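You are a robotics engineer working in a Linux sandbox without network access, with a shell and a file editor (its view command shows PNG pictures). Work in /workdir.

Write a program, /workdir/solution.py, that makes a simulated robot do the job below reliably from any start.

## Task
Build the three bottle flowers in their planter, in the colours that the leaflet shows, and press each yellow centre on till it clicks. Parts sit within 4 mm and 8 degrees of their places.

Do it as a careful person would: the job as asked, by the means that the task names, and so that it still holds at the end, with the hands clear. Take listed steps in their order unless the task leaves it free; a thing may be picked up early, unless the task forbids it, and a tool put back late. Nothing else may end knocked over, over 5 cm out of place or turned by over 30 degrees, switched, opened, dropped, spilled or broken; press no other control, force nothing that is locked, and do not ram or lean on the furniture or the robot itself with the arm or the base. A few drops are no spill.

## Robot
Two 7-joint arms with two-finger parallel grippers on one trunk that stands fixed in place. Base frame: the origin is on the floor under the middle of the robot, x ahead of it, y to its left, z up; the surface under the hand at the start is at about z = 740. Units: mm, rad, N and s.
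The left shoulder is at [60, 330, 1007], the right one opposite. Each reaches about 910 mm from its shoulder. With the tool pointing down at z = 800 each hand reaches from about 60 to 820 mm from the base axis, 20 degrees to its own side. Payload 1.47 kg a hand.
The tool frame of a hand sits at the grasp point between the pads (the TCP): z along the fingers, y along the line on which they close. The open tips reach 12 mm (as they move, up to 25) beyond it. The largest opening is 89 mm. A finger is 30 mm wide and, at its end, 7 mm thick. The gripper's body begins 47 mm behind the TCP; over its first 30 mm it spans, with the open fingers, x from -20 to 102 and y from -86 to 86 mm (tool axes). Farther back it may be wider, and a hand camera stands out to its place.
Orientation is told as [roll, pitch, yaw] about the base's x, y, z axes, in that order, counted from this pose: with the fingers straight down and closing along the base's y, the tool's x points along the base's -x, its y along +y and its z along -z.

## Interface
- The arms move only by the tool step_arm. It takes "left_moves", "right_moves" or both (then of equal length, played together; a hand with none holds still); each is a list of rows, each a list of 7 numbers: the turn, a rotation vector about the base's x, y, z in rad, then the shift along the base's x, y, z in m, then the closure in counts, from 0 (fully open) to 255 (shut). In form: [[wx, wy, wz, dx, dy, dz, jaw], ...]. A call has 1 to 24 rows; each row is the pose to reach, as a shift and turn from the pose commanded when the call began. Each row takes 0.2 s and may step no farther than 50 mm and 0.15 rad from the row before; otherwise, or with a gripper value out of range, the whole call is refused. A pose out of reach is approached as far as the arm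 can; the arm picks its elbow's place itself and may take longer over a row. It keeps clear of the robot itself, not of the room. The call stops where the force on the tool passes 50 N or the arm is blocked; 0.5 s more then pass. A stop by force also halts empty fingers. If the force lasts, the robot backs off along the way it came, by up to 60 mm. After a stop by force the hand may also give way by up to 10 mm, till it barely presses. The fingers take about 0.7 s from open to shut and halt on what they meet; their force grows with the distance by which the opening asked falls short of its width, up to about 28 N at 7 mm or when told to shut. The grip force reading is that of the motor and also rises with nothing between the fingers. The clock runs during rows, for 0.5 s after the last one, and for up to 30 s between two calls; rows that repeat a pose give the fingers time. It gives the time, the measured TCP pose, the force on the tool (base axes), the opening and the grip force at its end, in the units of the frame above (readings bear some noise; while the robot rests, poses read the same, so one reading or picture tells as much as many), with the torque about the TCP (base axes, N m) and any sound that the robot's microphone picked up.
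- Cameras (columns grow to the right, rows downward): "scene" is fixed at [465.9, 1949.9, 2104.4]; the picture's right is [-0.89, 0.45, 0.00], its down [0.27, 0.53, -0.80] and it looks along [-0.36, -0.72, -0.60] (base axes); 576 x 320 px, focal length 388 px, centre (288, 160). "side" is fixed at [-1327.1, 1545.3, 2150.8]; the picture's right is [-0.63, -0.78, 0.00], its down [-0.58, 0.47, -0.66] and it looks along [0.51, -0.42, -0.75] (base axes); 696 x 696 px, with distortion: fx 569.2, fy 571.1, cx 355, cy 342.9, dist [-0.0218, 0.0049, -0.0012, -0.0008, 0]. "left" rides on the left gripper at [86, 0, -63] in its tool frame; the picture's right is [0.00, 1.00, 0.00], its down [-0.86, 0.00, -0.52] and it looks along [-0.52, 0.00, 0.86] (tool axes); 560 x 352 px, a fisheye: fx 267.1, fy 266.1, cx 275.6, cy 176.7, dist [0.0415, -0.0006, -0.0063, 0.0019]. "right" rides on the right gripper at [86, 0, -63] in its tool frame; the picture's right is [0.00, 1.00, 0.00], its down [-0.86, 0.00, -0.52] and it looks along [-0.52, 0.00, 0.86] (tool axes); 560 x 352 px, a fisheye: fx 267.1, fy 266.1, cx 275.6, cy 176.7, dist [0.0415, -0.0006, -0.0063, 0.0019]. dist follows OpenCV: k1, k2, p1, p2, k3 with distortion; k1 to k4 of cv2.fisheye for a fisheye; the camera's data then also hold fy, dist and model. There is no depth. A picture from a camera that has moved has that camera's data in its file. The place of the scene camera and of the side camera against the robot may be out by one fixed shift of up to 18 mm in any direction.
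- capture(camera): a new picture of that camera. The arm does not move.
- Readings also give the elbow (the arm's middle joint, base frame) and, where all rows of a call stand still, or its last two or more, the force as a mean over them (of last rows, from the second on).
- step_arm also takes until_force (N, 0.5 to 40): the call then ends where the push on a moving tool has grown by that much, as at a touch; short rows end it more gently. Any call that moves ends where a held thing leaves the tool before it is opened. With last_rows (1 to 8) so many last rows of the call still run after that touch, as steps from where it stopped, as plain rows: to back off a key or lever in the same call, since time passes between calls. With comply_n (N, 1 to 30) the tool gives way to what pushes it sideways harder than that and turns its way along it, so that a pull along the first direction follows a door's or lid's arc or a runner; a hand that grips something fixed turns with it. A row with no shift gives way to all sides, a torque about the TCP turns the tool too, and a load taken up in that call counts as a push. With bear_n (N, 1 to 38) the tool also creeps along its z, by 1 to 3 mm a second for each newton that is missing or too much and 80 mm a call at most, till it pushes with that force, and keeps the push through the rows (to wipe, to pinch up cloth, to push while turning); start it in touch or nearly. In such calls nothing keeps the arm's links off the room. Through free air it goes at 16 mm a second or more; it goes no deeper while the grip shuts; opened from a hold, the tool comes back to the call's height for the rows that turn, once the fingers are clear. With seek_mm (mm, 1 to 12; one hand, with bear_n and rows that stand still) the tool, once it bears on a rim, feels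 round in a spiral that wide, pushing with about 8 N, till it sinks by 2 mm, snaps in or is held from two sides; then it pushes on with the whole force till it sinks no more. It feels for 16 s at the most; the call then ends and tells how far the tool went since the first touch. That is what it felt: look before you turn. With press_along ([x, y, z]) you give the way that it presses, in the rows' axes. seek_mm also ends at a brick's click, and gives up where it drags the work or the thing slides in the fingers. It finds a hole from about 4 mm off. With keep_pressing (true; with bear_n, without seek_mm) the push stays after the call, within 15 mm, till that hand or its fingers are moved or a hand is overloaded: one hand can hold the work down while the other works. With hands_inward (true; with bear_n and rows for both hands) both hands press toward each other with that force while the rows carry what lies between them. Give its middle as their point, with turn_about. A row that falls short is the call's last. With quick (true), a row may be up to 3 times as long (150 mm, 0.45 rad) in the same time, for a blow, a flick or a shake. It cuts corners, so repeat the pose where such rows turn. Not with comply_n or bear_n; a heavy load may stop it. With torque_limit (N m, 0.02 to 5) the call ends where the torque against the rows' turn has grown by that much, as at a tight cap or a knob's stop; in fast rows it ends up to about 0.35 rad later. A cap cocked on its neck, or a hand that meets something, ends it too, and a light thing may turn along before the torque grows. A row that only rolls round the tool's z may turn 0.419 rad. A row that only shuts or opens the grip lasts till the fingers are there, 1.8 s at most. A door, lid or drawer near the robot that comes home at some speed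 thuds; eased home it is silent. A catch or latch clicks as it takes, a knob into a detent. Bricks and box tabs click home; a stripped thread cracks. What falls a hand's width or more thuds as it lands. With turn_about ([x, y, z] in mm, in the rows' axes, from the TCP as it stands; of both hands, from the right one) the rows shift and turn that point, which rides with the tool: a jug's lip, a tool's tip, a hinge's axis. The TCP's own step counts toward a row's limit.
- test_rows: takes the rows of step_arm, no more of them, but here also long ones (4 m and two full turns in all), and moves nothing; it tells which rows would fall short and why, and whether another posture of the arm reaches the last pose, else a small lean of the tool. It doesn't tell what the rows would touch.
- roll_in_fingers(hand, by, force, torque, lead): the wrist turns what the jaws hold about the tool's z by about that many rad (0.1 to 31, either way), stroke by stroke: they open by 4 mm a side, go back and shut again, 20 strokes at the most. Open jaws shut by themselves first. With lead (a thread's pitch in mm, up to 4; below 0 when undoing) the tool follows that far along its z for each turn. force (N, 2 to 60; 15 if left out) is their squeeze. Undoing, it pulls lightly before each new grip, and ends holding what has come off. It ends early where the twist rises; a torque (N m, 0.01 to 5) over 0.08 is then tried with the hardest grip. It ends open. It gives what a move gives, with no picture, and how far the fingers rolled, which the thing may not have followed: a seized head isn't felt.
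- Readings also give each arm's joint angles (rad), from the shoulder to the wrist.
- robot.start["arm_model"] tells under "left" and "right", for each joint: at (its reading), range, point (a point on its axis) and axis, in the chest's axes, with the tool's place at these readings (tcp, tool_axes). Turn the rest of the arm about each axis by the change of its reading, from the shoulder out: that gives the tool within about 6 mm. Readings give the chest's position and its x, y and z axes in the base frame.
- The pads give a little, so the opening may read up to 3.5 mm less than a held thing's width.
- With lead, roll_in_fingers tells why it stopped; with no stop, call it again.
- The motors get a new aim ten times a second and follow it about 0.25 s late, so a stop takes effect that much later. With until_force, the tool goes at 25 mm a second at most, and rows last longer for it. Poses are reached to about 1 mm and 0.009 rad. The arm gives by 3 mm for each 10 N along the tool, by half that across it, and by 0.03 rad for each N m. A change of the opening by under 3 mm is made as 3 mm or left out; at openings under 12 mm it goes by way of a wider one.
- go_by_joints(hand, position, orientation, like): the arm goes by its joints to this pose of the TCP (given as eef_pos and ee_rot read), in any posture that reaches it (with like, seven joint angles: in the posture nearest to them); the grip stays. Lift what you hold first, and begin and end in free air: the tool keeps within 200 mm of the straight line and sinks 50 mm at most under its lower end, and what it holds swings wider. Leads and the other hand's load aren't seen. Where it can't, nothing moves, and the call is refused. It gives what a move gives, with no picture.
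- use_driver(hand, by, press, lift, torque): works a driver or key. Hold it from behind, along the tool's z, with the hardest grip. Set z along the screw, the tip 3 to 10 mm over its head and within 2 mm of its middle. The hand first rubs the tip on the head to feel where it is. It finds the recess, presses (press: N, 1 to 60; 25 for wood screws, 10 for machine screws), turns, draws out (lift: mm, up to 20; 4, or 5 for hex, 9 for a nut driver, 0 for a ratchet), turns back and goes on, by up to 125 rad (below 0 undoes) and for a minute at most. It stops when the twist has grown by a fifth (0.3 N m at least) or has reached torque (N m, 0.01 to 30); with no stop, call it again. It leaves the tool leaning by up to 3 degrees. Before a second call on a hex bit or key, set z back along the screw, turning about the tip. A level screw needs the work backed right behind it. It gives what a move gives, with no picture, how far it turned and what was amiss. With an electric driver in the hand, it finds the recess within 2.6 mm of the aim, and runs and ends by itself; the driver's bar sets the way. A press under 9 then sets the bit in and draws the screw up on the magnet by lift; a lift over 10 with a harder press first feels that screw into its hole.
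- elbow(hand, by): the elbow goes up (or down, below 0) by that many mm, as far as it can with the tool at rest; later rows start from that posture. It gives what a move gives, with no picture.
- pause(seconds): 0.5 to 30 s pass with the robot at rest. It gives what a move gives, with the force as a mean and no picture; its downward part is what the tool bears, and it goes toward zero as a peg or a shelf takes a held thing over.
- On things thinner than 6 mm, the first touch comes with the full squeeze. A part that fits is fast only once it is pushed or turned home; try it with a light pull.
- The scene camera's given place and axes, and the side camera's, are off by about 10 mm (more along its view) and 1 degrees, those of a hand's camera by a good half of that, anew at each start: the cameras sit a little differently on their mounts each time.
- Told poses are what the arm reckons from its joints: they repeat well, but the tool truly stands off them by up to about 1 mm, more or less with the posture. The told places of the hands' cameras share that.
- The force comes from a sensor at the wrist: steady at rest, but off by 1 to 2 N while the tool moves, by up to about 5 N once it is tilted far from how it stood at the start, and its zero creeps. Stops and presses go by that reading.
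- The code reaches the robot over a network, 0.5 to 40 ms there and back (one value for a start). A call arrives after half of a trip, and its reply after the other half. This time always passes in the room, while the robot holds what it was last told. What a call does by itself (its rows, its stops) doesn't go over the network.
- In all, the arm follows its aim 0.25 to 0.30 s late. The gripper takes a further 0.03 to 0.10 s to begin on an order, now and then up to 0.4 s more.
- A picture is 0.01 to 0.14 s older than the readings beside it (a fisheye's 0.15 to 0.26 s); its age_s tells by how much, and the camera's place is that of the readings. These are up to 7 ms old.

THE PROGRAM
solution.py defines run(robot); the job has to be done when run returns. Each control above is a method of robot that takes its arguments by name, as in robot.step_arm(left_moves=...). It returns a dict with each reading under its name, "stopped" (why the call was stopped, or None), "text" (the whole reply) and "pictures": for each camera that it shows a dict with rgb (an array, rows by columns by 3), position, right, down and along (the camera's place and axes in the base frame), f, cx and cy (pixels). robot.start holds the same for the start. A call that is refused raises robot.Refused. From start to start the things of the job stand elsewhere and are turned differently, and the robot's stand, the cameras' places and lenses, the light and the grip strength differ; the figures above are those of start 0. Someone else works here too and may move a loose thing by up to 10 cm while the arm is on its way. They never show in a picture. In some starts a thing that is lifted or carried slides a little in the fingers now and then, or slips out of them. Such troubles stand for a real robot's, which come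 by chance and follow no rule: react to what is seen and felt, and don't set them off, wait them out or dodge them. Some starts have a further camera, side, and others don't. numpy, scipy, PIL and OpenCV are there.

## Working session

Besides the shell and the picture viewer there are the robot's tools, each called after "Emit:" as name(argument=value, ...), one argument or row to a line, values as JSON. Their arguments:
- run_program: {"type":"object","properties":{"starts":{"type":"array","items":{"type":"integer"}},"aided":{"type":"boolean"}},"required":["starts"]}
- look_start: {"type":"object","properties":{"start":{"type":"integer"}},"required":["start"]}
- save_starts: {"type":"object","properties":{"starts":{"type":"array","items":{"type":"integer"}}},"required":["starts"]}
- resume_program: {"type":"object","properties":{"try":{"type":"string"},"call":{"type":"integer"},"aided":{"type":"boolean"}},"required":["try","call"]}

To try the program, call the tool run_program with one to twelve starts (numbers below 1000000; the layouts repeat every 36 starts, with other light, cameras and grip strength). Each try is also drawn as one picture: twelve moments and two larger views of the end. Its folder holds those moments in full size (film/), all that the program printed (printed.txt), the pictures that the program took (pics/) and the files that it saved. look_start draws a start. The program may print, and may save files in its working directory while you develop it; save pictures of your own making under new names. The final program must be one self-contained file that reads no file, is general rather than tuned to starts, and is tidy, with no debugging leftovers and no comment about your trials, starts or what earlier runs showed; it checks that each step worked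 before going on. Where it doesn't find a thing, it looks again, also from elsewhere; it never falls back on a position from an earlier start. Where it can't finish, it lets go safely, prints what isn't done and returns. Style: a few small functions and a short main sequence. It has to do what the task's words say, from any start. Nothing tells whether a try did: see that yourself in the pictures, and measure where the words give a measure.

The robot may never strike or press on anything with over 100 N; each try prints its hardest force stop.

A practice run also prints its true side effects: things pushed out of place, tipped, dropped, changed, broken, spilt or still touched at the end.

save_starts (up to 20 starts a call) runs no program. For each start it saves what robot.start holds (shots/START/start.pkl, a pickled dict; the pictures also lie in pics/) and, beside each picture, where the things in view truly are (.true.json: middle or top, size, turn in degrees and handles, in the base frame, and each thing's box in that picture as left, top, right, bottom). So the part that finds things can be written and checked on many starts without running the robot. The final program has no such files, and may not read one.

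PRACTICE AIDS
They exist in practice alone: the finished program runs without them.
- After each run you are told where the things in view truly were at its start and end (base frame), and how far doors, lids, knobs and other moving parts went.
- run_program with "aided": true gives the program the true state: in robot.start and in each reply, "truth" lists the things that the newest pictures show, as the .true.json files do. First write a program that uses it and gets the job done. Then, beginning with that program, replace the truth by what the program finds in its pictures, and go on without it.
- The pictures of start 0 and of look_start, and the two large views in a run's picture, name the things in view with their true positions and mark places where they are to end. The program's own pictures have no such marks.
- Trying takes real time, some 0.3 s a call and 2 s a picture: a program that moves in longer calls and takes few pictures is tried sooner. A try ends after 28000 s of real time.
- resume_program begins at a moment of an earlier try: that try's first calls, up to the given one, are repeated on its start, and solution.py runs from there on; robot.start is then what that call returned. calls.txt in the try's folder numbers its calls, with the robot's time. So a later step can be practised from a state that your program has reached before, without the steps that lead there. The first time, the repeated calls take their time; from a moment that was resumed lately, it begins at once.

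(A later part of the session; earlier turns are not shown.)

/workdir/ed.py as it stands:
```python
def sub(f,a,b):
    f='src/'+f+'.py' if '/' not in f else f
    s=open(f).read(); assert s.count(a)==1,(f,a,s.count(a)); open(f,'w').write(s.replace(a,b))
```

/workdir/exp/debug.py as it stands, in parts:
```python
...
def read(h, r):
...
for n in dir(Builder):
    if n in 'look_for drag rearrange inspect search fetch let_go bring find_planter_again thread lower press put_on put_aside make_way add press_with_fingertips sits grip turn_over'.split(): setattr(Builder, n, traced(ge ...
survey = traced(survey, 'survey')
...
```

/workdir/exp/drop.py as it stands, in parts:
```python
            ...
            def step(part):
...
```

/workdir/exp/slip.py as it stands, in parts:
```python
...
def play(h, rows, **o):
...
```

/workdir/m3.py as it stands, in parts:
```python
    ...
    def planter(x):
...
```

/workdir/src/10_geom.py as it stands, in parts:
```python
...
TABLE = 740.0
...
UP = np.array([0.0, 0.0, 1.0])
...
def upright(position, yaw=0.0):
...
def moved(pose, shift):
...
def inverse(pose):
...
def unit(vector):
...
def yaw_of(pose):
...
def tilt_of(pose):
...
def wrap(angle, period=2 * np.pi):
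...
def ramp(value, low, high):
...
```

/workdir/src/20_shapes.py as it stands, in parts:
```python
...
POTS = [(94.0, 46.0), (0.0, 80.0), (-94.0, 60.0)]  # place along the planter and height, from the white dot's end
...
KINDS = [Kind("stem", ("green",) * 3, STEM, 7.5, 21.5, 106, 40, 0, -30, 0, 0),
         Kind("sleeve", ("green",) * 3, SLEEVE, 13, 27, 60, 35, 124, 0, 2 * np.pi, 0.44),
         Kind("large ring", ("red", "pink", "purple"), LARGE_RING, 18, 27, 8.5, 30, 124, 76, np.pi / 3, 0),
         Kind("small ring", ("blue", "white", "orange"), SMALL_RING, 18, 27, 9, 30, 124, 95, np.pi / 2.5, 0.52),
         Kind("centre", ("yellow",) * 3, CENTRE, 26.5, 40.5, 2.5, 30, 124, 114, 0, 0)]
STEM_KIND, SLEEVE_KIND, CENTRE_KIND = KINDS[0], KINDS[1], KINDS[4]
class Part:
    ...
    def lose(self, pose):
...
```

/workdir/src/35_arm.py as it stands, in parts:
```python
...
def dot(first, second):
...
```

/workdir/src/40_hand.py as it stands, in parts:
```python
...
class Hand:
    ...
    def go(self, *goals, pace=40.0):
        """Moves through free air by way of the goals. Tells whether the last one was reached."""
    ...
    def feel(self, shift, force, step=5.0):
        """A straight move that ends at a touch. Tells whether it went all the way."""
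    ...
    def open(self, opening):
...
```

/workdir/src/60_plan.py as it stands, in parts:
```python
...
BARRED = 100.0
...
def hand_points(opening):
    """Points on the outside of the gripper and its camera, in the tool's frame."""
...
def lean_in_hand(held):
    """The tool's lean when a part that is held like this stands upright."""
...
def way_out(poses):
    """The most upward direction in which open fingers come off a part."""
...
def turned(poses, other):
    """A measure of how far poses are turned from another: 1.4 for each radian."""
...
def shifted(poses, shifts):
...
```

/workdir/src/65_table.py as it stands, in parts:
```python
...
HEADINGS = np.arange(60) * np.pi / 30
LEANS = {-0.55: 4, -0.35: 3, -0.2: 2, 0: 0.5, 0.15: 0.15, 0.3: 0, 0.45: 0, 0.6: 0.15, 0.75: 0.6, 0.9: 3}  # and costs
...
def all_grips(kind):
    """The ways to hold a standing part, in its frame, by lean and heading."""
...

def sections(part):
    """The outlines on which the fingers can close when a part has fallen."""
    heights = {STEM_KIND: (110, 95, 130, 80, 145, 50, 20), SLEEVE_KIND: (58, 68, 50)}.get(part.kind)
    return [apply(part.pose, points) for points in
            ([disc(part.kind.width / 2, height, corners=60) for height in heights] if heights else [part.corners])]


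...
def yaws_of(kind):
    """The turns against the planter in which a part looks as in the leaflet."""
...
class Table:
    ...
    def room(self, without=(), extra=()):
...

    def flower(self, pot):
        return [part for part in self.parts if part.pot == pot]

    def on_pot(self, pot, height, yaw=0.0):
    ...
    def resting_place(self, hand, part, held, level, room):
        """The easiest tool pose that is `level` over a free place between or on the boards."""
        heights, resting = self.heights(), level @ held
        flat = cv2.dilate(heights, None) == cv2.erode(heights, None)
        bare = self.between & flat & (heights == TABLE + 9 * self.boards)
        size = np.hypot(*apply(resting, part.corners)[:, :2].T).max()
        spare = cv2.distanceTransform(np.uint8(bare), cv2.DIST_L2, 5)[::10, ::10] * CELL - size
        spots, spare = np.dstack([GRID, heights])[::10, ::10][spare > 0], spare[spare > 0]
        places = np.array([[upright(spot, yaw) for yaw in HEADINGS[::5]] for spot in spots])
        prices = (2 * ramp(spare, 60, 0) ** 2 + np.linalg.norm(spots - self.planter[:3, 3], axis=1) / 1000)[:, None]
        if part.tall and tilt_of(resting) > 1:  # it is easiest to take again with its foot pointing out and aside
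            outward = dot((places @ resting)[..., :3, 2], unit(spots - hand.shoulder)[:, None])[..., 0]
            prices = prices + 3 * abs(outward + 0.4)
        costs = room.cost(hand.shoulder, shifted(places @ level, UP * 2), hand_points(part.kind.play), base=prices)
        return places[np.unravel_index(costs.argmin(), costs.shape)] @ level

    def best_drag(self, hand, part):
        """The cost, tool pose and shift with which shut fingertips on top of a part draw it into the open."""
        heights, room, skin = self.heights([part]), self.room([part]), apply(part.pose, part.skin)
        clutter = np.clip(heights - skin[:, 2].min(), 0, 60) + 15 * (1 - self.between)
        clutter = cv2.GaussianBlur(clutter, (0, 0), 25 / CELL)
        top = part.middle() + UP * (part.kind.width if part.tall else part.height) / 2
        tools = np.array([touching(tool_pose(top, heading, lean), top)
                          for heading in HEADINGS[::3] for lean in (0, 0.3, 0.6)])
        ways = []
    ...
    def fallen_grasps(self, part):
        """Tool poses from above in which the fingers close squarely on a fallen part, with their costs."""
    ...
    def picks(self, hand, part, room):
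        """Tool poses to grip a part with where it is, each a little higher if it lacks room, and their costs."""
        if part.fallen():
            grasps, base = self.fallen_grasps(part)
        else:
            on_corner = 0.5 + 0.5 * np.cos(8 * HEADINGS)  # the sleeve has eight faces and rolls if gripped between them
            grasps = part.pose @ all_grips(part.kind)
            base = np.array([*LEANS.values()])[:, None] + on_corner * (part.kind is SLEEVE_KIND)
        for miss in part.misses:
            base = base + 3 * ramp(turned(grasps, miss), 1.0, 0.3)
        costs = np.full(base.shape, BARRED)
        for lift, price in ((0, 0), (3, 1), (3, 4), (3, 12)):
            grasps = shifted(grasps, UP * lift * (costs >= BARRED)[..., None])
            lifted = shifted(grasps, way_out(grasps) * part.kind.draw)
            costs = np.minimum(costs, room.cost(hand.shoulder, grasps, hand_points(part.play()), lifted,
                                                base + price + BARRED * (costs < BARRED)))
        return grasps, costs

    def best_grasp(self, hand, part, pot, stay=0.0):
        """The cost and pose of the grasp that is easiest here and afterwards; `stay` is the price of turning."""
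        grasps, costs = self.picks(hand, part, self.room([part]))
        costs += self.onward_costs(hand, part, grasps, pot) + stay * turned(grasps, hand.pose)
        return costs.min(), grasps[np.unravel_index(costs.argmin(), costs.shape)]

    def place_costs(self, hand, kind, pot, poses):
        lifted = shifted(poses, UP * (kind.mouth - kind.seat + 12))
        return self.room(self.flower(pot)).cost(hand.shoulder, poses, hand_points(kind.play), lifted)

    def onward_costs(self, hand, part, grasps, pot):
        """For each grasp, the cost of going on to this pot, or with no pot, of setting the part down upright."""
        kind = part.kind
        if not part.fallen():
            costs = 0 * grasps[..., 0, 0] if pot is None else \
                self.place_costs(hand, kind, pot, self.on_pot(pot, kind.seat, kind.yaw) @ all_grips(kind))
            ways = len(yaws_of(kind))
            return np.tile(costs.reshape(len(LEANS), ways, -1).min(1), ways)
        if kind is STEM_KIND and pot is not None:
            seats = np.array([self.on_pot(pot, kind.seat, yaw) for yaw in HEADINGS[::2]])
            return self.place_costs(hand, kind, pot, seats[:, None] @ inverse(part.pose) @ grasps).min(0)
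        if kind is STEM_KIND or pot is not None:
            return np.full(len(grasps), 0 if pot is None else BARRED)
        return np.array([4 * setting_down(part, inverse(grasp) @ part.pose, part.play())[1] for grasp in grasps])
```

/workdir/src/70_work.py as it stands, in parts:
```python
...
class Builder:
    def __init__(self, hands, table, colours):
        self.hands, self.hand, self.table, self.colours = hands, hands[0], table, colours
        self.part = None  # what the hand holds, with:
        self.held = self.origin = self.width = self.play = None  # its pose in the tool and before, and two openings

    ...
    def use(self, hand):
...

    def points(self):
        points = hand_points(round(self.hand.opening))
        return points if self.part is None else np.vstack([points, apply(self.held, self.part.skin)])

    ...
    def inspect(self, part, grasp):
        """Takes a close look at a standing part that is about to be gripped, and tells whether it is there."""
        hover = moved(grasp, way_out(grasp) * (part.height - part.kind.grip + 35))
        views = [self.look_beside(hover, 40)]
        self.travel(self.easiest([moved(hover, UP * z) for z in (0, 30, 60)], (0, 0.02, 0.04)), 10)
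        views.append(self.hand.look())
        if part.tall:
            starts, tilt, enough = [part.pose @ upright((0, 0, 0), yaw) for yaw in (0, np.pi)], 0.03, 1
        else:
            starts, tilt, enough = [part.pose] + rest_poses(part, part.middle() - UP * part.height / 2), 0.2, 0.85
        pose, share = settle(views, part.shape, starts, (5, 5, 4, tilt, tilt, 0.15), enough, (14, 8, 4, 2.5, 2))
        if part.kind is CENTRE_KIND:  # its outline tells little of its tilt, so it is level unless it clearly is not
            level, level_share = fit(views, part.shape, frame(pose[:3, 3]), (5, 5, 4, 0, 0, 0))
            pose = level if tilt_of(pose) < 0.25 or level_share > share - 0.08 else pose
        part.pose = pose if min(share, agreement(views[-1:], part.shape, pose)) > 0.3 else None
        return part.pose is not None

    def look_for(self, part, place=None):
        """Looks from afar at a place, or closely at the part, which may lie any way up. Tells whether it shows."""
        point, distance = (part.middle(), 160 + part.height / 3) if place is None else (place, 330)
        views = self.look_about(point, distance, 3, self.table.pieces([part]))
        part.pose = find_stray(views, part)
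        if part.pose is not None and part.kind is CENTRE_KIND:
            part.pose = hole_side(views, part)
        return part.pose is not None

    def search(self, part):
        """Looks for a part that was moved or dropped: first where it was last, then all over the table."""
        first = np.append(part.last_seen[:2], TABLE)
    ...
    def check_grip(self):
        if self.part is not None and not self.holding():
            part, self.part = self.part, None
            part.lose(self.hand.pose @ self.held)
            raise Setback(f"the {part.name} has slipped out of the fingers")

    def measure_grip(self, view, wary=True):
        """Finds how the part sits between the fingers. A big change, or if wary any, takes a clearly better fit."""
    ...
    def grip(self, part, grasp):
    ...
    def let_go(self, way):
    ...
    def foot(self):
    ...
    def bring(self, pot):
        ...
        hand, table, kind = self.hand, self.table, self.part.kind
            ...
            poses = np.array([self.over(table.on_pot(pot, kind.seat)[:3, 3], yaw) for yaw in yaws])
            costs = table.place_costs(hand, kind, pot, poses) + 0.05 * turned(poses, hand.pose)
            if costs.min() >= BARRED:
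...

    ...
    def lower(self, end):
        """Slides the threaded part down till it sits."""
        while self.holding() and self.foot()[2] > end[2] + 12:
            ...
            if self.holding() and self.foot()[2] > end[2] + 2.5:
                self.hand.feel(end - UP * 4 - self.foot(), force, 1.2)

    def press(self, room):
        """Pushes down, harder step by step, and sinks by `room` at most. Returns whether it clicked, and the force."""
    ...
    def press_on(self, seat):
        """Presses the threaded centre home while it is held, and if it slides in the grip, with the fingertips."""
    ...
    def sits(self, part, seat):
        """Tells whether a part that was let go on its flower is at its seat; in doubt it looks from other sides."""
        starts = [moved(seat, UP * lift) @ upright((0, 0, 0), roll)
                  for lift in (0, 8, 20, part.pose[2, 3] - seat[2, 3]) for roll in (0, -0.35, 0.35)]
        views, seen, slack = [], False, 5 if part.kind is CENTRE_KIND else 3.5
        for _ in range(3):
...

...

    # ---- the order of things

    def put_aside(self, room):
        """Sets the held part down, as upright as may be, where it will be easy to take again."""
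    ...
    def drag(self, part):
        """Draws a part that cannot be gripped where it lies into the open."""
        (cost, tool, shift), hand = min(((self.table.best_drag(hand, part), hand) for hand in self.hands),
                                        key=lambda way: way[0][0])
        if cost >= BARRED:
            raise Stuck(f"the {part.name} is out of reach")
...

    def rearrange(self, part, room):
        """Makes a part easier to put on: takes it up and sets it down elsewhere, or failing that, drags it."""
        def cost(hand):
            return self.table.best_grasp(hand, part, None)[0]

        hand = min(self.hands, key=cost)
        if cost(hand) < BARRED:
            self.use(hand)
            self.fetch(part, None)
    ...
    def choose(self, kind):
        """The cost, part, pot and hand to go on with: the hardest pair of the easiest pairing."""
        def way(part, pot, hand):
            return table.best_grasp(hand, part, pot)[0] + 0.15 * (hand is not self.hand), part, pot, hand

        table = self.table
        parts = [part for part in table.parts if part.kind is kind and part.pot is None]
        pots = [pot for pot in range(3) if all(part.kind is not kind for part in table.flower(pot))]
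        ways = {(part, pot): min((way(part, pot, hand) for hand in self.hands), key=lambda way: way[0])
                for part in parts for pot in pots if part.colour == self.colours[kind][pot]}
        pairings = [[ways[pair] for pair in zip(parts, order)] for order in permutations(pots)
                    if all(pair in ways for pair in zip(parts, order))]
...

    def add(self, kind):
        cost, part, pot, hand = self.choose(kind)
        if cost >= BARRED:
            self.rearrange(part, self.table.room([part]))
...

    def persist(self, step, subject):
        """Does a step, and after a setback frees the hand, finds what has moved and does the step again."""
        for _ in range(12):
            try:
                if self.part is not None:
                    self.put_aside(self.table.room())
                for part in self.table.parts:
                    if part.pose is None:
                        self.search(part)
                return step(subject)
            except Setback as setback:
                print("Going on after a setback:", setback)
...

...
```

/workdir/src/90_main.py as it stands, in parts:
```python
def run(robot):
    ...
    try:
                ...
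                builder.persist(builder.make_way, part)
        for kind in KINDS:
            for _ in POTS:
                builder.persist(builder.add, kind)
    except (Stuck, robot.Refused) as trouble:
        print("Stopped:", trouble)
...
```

```bash
cd /workdir && rm -rf keep/src_v5; cp -r src keep/src_v5; python3 - <<'P'
from ed import sub
sub('65_table','''        prices = (2 * ramp(spare, 60, 0) ** 2 + np.linalg.norm(spots - self.planter[:3, 3], axis=1) / 1000)[:, None]
        if part.tall and tilt_of(resting) > 1:  # it is easiest to take again with its foot pointing out and aside
            outward = dot((places @ resting)[..., :3, 2], unit(spots - hand.shoulder)[:, None])[..., 0]
            prices = prices + 3 * abs(outward + 0.4)
        costs = room.cost(hand.shoulder, shifted(places @ level, UP * 2), hand_points(part.kind.play), base=prices)
        return places[np.unravel_index(costs.argmin(), costs.shape)] @ level
''','''        prices = (2 * ramp(spare, 60, 0) ** 2 + np.linalg.norm(spots - self.planter[:3, 3], axis=1) / 1000)[:, None]
        costs = room.cost(hand.shoulder, shifted(places @ level, UP * 2), hand_points(part.kind.play), base=prices)
        if tilt_of(resting) > 0.9:
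            costs += self.retaking_costs(hand, part, resting, places, room, BARRED * (costs >= BARRED)).clip(0, 20)
        return cheapest(places, costs) @ level

    def retaking_costs(self, hand, part, resting, places, room, base):
        """For each place where a part may be laid down, the cost of a grasp there that lets it be set upright."""
        laid = copy(part)
        laid.pose = moved(resting, UP * TABLE)
        grasps, costs = self.fallen_grasps(laid)
        costs += self.onward_costs(hand, laid, grasps, None) + [abs(lean_in_hand(inverse(g) @ laid.pose)) for g in grasps]
        return np.min([room.cost(hand.shoulder, places @ moved(grasps[best], UP * (3 - TABLE)), hand_points(laid.play()),
                                 base=base + costs[best]) for best in np.argsort(costs)[:4]], 0)
''')
sub('65_table','''            on_corner = 0.5 + 0.5 * np.cos(8 * HEADINGS)  # the sleeve has eight faces and rolls if gripped between them
            grasps = part.pose @ all_grips(part.kind)
            base = np.array([*LEANS.values()])[:, None] + on_corner * (part.kind is SLEEVE_KIND)
''','''            grasps, base = part.pose @ all_grips(part.kind), grip_prices(part.kind)
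''')
sub('65_table','''def sections(part):''','''def grip_prices(kind):
    on_corner = 0.5 + 0.5 * np.cos(8 * HEADINGS)  # the sleeve has eight faces and rolls if gripped between them
    return np.array([*LEANS.values()])[:, None] + on_corner * (kind is SLEEVE_KIND)


def cheapest(poses, costs):
    return poses[np.unravel_index(costs.argmin(), costs.shape)]


def sections(part):''')
sub('65_table','''        return costs.min(), grasps[np.unravel_index(costs.argmin(), costs.shape)]
''','''        return costs.min(), cheapest(grasps, costs)

    def best_regrasp(self, hand, part, pot, seat):
        """The cost and pose of the easiest grasp with which a part on its flower is brought to its seat."""
        grips, now = all_grips(part.kind), upright(np.append(seat[:2, 3], part.pose[2, 3]), yaw_of(part.pose))
        costs = grip_prices(part.kind) + 0.1 * turned(now @ grips, hand.pose)
        costs += sum(self.place_costs(hand, part, pot, pose @ grips) for pose in (now, seat))
        return costs.min(), now @ cheapest(grips, costs)
''')
sub('65_table','''    def place_costs(self, hand, kind, pot, poses):
        lifted = shifted(poses, UP * (kind.mouth - kind.seat + 12))
        return self.room(self.flower(pot)).cost(hand.shoulder, poses, hand_points(kind.play), lifted)
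''','''    def place_costs(self, hand, part, pot, poses):
        lifted = shifted(poses, UP * (part.kind.mouth - part.kind.seat + 12))
        return self.room(self.flower(pot) + [part]).cost(hand.shoulder, poses, hand_points(part.kind.play), lifted)
''')
sub('65_table','self.place_costs(hand, kind, pot, self.on_pot','self.place_costs(hand, part, pot, self.on_pot')
sub('65_table','self.place_costs(hand, kind, pot, seats','self.place_costs(hand, part, pot, seats')
sub('70_work','table.place_costs(hand, kind, pot, poses)','table.place_costs(hand, self.part, pot, poses)')
sub('70_work','''        starts = [moved(seat, UP * lift) @ upright((0, 0, 0), roll)
                  for lift in (0, 8, 20, part.pose[2, 3] - seat[2, 3]) for roll in (0, -0.35, 0.35)]
''','''        rolls = sorted(0.35 * np.arange(-6, 7), key=abs)[:int(part.kind.period / 0.34) or 1]
        starts = [moved(seat, UP * lift) @ upright((0, 0, 0), roll)
                  for roll in rolls for lift in (0, 8, 20, part.pose[2, 3] - seat[2, 3])]
''')
s=open('src/70_work.py').read()
a=s.index("        if part.kind is CENTRE_KIND:\n            part.sits = self.press_on"); b=s.index("    # ---- the order of things")
s=s[:a]+'''        if part.kind is CENTRE_KIND:
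            part.sits, part.pot, part.pose = self.press_on(seat), pot, seat
        else:
            self.lower(end)
            self.adjust(part, pot, seat)

    def adjust(self, part, pot, seat):
        """Checks the topmost part of a flower, and sets it right if it stands too high or is turned."""
        part.pot, part.sits = None, False
        for last in (False, False, True):
            part.sits = self.sits(part, seat)
            if part.sits or last:
                break
            goal = seat @ upright((0, 0, 0), yaws_of(part.kind) [0] * 0)
        part.pot, part.pose = pot, seat

'''+s[b:]
s=s.replace('''            goal = seat @ upright((0, 0, 0), yaws_of(part.kind) [0] * 0)
''','''            twist = wrap(yaw_of(part.pose) - yaw_of(seat), part.kind.period or 2 * np.pi)
            part.pose = upright(np.append(seat[:2, 3], part.pose[2, 3]), yaw_of(seat) + twist)
            hand, (cost, grasp) = self.best_hand(lambda hand: self.table.best_regrasp(hand, part, pot, seat))
            if cost >= BARRED:
                break
            self.use(hand)
            self.grip(part, grasp)
            hand.go(upright(self.foot() + UP * 5, yaw_of(seat)) @ inverse(self.held))
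            self.lower(seat[:3, 3])
''')
open('src/70_work.py','w').write(s)
sub('65_table','''        grips, now = all_grips(part.kind), upright(np.append(seat[:2, 3], part.pose[2, 3]), yaw_of(part.pose))
        costs = grip_prices(part.kind) + 0.1 * turned(now @ grips, hand.pose)
        costs += sum(self.place_costs(hand, part, pot, pose @ grips) for pose in (now, seat))
        return costs.min(), now @ cheapest(grips, costs)
''','''        grips = all_grips(part.kind)
        costs = grip_prices(part.kind) + 0.1 * turned(part.pose @ grips, hand.pose)
        costs += sum(self.place_costs(hand, part, pot, pose @ grips) for pose in (part.pose, seat))
        return costs.min(), part.pose @ cheapest(grips, costs)
''')
sub('70_work','''        """Slides the threaded part down till it sits."""''','''        """Slides the threaded part down till it sits, and lets it go."""''')
sub('70_work','''                self.hand.feel(end - UP * 4 - self.foot(), force, 1.2)
''','''                self.hand.feel(end - UP * 4 - self.foot(), force, 1.2)
        self.let_go(way_out(self.hand.pose))
''')
sub('70_work','''    def points(self):''','''    def best_hand(self, plan):
        """The hand whose plan costs least, and that plan, which begins with its cost."""
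        plans = [(hand, plan(hand)) for hand in self.hands]
        return min(plans, key=lambda pair: pair[1][0] + 0.15 * (pair[0] is not self.hand))

    def points(self):''')
sub('70_work','''        (cost, tool, shift), hand = min(((self.table.best_drag(hand, part), hand) for hand in self.hands),
                                        key=lambda way: way[0][0])
''','''        hand, (cost, tool, shift) = self.best_hand(lambda hand: self.table.best_drag(hand, part))
''')
sub('70_work','''        def cost(hand):
            return self.table.best_grasp(hand, part, None)[0]

        hand = min(self.hands, key=cost)
        if cost(hand) < BARRED:
''','''        hand, (cost, _) = self.best_hand(lambda hand: self.table.best_grasp(hand, part, None))
        if cost < BARRED:
''')
sub('70_work','''        def way(part, pot, hand):
            return table.best_grasp(hand, part, pot)[0] + 0.15 * (hand is not self.hand), part, pot, hand
''','''        def way(part, pot):
            hand, (cost, _) = self.best_hand(lambda hand: table.best_grasp(hand, part, pot))
            return cost, part, pot, hand
''')
sub('70_work','''        ways = {(part, pot): min((way(part, pot, hand) for hand in self.hands), key=lambda way: way[0])
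                for part in parts for pot in pots if part.colour == self.colours[kind][pot]}
''','''        ways = {(part, pot): way(part, pot) for part in parts for pot in pots if part.colour == self.colours[kind][pot]}
''')
sub('70_work','''    def add(self, kind):
        cost, part, pot, hand = self.choose(kind)
''','''    def add_next(self):
        cost, part, pot, hand = self.choose(self.table.loose()[0].kind)
''')
sub('70_work','''        parts = [part for part in table.parts if part.kind is kind and part.pot is None]''','''        parts = [part for part in table.loose() if part.kind is kind]''')
sub('65_table','''    def flower(self, pot):''','''    def loose(self):
        return self.flower(None)

    def flower(self, pot):''')
sub('70_work','''    def persist(self, step, subject):
        """Does a step, and after a setback frees the hand, finds what has moved and does the step again."""
        for _ in range(12):
            try:
                if self.part is not None:
                    self.put_aside(self.table.room())
                for part in self.table.parts:
                    if part.pose is None:
                        self.search(part)
                return step(subject)
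''','''    def recover(self):
        """Frees the hand, finds what has moved, and checks the flowers that a falling part may have struck."""
        if self.part is not None:
            self.put_aside(self.table.room())
        for part in self.table.parts:
            if part.pose is None:
                self.search(part)
        while self.struck:
            pot = self.struck.pop()
            for top in self.table.flower(pot)[-1:]:
                if top.kind.period:
                    self.adjust(top, pot, top.pose)

    def persist(self, step, *subjects):
        """Does a step, and does it again after a setback."""
        for _ in range(15):
            try:
                self.recover()
                return step(*subjects)
''')
sub('70_work','''            part.lose(self.hand.pose @ self.held)
            raise''','''            part.lose(self.hand.pose @ self.held)
            self.struck |= {pot for pot in range(3)
                            if np.linalg.norm(part.last_seen[:2] - self.table.on_pot(pot, 0)[:2, 3]) < 150}
            raise''')
sub('70_work','''        self.part = None  # what the hand holds, with:
''','''        self.struck = set()  # the pots near which something has fallen
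        self.part = None  # what the hand holds, with:
''')
sub('90_main','''        for kind in KINDS:
            for _ in POTS:
                builder.persist(builder.add, kind)
''','''        while builder.table.loose():
            builder.persist(builder.add_next)
''')
P
sed -i "s/make_way add press_with/make_way add_next adjust press_with/" exp/debug.py; ./mk.sh src/90_main.py exp/debug.py exp/slip.py; awk 'length>120{print FILENAME":"FNR": "length}' src/*.py; sed -n '/def put_on/,/the order of things/p' src/70_work.py; cat fall_test.py | head -50; ls v/t*.pkl | head -3
```

```text
1798 solution.py
src/65_table.py:114: 122
src/65_table.py:115: 121
    def put_on(self, pot):
        hand, part = self.hand, self.part
        for tries, slack in ((18, 1.5), (54, 3.5)):
            yaw, mouth, end = self.bring(pot)
            if self.thread(yaw, mouth, end, tries, slack):
                break
        else:
            raise Setback(f"the {part.name} does not go on")
        seat = upright(end, yaw_of(self.table.planter) + yaw)
        if part.kind is CENTRE_KIND:
            part.sits, part.pot, part.pose = self.press_on(seat), pot, seat
        else:
            self.lower(end)
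            self.adjust(part, pot, seat)

    def adjust(self, part, pot, seat):
        """Checks the topmost part of a flower, and sets it right if it stands too high or is turned."""
        part.pot, part.sits = None, False
        for last in (False, False, True):
            part.sits = self.sits(part, seat)
            if part.sits or last:
                break
            twist = wrap(yaw_of(part.pose) - yaw_of(seat), part.kind.period or 2 * np.pi)
            part.pose = upright(np.append(seat[:2, 3], part.pose[2, 3]), yaw_of(seat) + twist)
            hand, (cost, grasp) = self.best_hand(lambda hand: self.table.best_regrasp(hand, part, pot, seat))
            if cost >= BARRED:
                break
            self.use(hand)
            self.grip(part, grasp)
            hand.go(upright(self.foot() + UP * 5, yaw_of(seat)) @ inverse(self.held))
            self.lower(seat[:3, 3])
        part.pot, part.pose = pot, seat

    # ---- the order of things
__name__='x'; exec(open('plan_test.py').read())
rng=np.random.default_rng(int(sys.argv[2])); K=KINDS[int(sys.argv[1])]; res=[]
def drop(T,part,start):
    Hh=paint(T.ground.copy(),pieces_of(PLANTER,T.planter)+T.pieces([part]))
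    while 1:
        t=rng.random()**2; xy=start[:2]*(1-t)+T.planter[:2,3]*t+rng.normal(0,50,2)
        way=turn(UP*rng.uniform(0,7))@(turn([np.pi/2,0,0]) if part.tall or (K is CENTRE_KIND and rng.random()<.5) else turn([np.pi-(.21 if K.period and rng.random()<.7 else 0),0,0]))
        pose=frame([*xy,0],way)@frame(-UP*part.height/2); c=apply(pose,np.vstack([part.corners,rod(3,0,1)+UP*part.height/2]+[disc(4,h) for h in np.arange(0,part.height,8)]))
        g=Hh[cells(c)]
        if g.max()<750 and g.max()==g.min() and 300<xy[0]<850: return moved(pose,UP*(g.max()-c[:,2].min()))
for s in (48,40,42,45,49,51,52,53,55,37,38,41,43,44,46):
  for rep in range(2):
    B=world(s); T=B.table; n=rng.integers(3)
    for k in KINDS[:KINDS.index(K)+1]:
        ps=[p for p in T.parts if p.kind is k]
        for pot,p in enumerate(ps):
            if k is K and pot==n: part=p; break
            p.pot=pot; p.pose=T.on_pot(pot,k.seat,k.yaw)
    part.pose=drop(T,part,part.pose[:3,3]); o=f'{s}:{part.middle()[:2].round().astype(int)}'
    if K is STEM_KIND:
        c,g,h,pot=min(((*T.best_grasp(h,part,pot),h,pot) for h in B.hands for pot in range(n,3)),key=lambda w:w[0]); o+=f' {h.side[0]}{c:.1f} lean{lean_in_hand(inverse(g)@part.pose):.2f}'
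        if c>8: o+=' pick %.1f yaw%.0f'%(min(T.best_grasp(h,part,None)[0] for h in B.hands),np.degrees(np.arctan2(*part.pose[1::-1,2])))
    else:
        c,g,h=min(((*T.best_grasp(h,part,None),h) for h in B.hands),key=lambda w:w[0]); c2,goal,held=aside(B,part,h,g,T.room([part]))
        o+=f' {h.side[0]}{c:.1f} down{c2:.1f} tilt{tilt_of(goal@held):.2f} drop{(apply(goal@held,part.corners)[:,2].min()-T.ground[cells(part.middle(goal@held))]):.0f}'
    res.append(o)
print(K.name,' | '.join(res))
v/t37.pkl
v/t38.pkl
v/t40.pkl
```

```bash
cd /workdir && python3 - <<'P'
from ed import sub
sub('70_work','''            hand.go(upright(self.foot() + UP * 5, yaw_of(seat)) @ inverse(self.held))
''','''            lifted = [upright(self.foot() + UP * 5, yaw_of(seat) + rest) for rest in np.linspace(twist, 0, 4)]
            hand.go(*(lifted @ inverse(self.held)))
''')
sub('65_table','''        costs += self.onward_costs(hand, laid, grasps, None) + [abs(lean_in_hand(inverse(g) @ laid.pose)) for g in grasps]
        return np.min([room.cost(hand.shoulder, places @ moved(grasps[best], UP * (3 - TABLE)), hand_points(laid.play()),
                                 base=base + costs[best]) for best in np.argsort(costs)[:4]], 0)
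''','''        costs += self.onward_costs(hand, laid, grasps, None)
        costs += [abs(lean_in_hand(held)) for held in inverse(grasps) @ laid.pose]
        grasps, points = shifted(grasps, UP * (3 - TABLE)), hand_points(laid.play())
        return np.min([room.cost(hand.shoulder, places @ grasps[best], points, base=base + costs[best])
                       for best in np.argsort(costs)[:4]], 0)
''')
P
./mk.sh src/90_main.py exp/debug.py exp/slip.py; sed -n 1,22p plan_test.py | cut -c1-220; head -12 dev.py | cut -c1-200
```

```text
1801 solution.py
exec(open('dev.py').read())
import time
class H(Hand):
    def __init__(s,side): s.side=side; s.sign=1 if side=='left' else -1; s.shoulder=np.array([60,330*s.sign,1007.]); s.pose=home_of(s); s.opening=27; s.camera=CAMERA
COL={k:k.colours for k in KINDS}
def world(s):
    planter,leaflet,wood,ps=pickle.load(open(f'v/t{s}.pkl','rb')); parts=[]
    for n,c,p in ps:
        q=Part([k for k in KINDS if k.name==n][0],c); q.pose=p; parts.append(q)
    return Builder([H('left'),H('right')],Table(planter,leaflet,wood,parts),COL)
def aside(B,part,hand,grasp,room):
    T=B.table; held=inverse(grasp)@part.pose; play=part.play(); origin=part.pose; part.pose=None
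    spots,spare=T.free_spots(part.radius); level,c=setting_down(part,held,play)
    poses=np.array([[upright(spot,yaw)@level for yaw in HEADINGS[::5]] for spot in spots])
    costs=room.cost(hand.shoulder,shifted(poses,UP*2),hand_points(play),base=(ramp(spare,50,0)+np.linalg.norm(spots-T.planter[:3,3],axis=1)/1000)[:,None])
    goal=poses[np.unravel_index(costs.argmin(),costs.shape)]; part.pose=origin
    return costs.min(),goal,held
if __name__=='__main__':
  for s in map(int,sys.argv[1:]):
    B=world(s); T=B.table; t0=time.time(); out=[]
    def rearrange(part,room): 
        h=min(B.hands,key=lambda h:T.best_grasp(h,part,None)[0]); c,g=T.best_grasp(h,part,None); c2,goal,held=aside(B,part,h,g,room); out.append(f'[way {part.name} {c:.1f} {c2:.1f} to {(goal@held)[:2,3].round()}]'); part
import glob,pickle,json,sys
import numpy as np
for f in sorted(glob.glob('/workdir/src/[0-8]*.py')): exec(compile(open(f).read(),f,'exec'))
np.set_printoptions(precision=2,suppress=True,linewidth=160)
def draw(view,items,centre=None,half=70,scale=4):
    """items: list of (shape,pose)"""
    im=np.clip(view.rgb,0,255).astype(np.uint8)
    if centre is None: o=np.zeros(2); im=cv2.resize(im,None,fx=scale,fy=scale,interpolation=cv2.INTER_CUBIC)
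    else:
        o=np.round(view.project(centre))-half
        im=cv2.resize(cv2.getRectSubPix(im,(2*half+1,2*half+1),tuple(map(float,o+half))),None,fx=scale,fy=scale,interpolation=cv2.INTER_CUBIC)
    for shape,pose in items:
```

```bash
cd /workdir; ls; cat mk.sh; wc -l src/*.py
```

```text
__pycache__
ba.py
ba2.py
base.py
c2.py
c48.py
cal0.pkl
cam.py
cap_eval.py
cap_shape.py
col.py
dev.py
ed.py
exp
fall_test.py
fing.py
held.py
held_eval.py
heldv.py
keep
lf.pkl
lg.sh
m2.py
m3.py
m4.py
m5.py
m6.py
m7.py
meas.py
mk.sh
o1.txt
o2.txt
pegs.py
pics
plan_test.py
runs
shots
show.py
sm.py
solution.py
src
start0
t.py
truth.py
up.py
v
wd.py
#!/bin/bash
# mk.sh [extra files]: builds solution.py
cd /workdir; python3 - "$@" <<'P'
import glob,sys
t=[open(f).read().strip('\n') for f in sorted(glob.glob('src/[0-8]*.py'))+sys.argv[1:]]
open('solution.py','w').write('\n\n\n'.join(t)+'\n')
P
python3 -m py_compile solution.py && wc -l solution.py
   74 src/10_geom.py
  118 src/20_shapes.py
  195 src/30_vision.py
   30 src/35_arm.py
  214 src/40_hand.py
  193 src/50_find.py
  156 src/60_plan.py
  195 src/65_table.py
  522 src/70_work.py
   19 src/90_main.py
 1716 total
```

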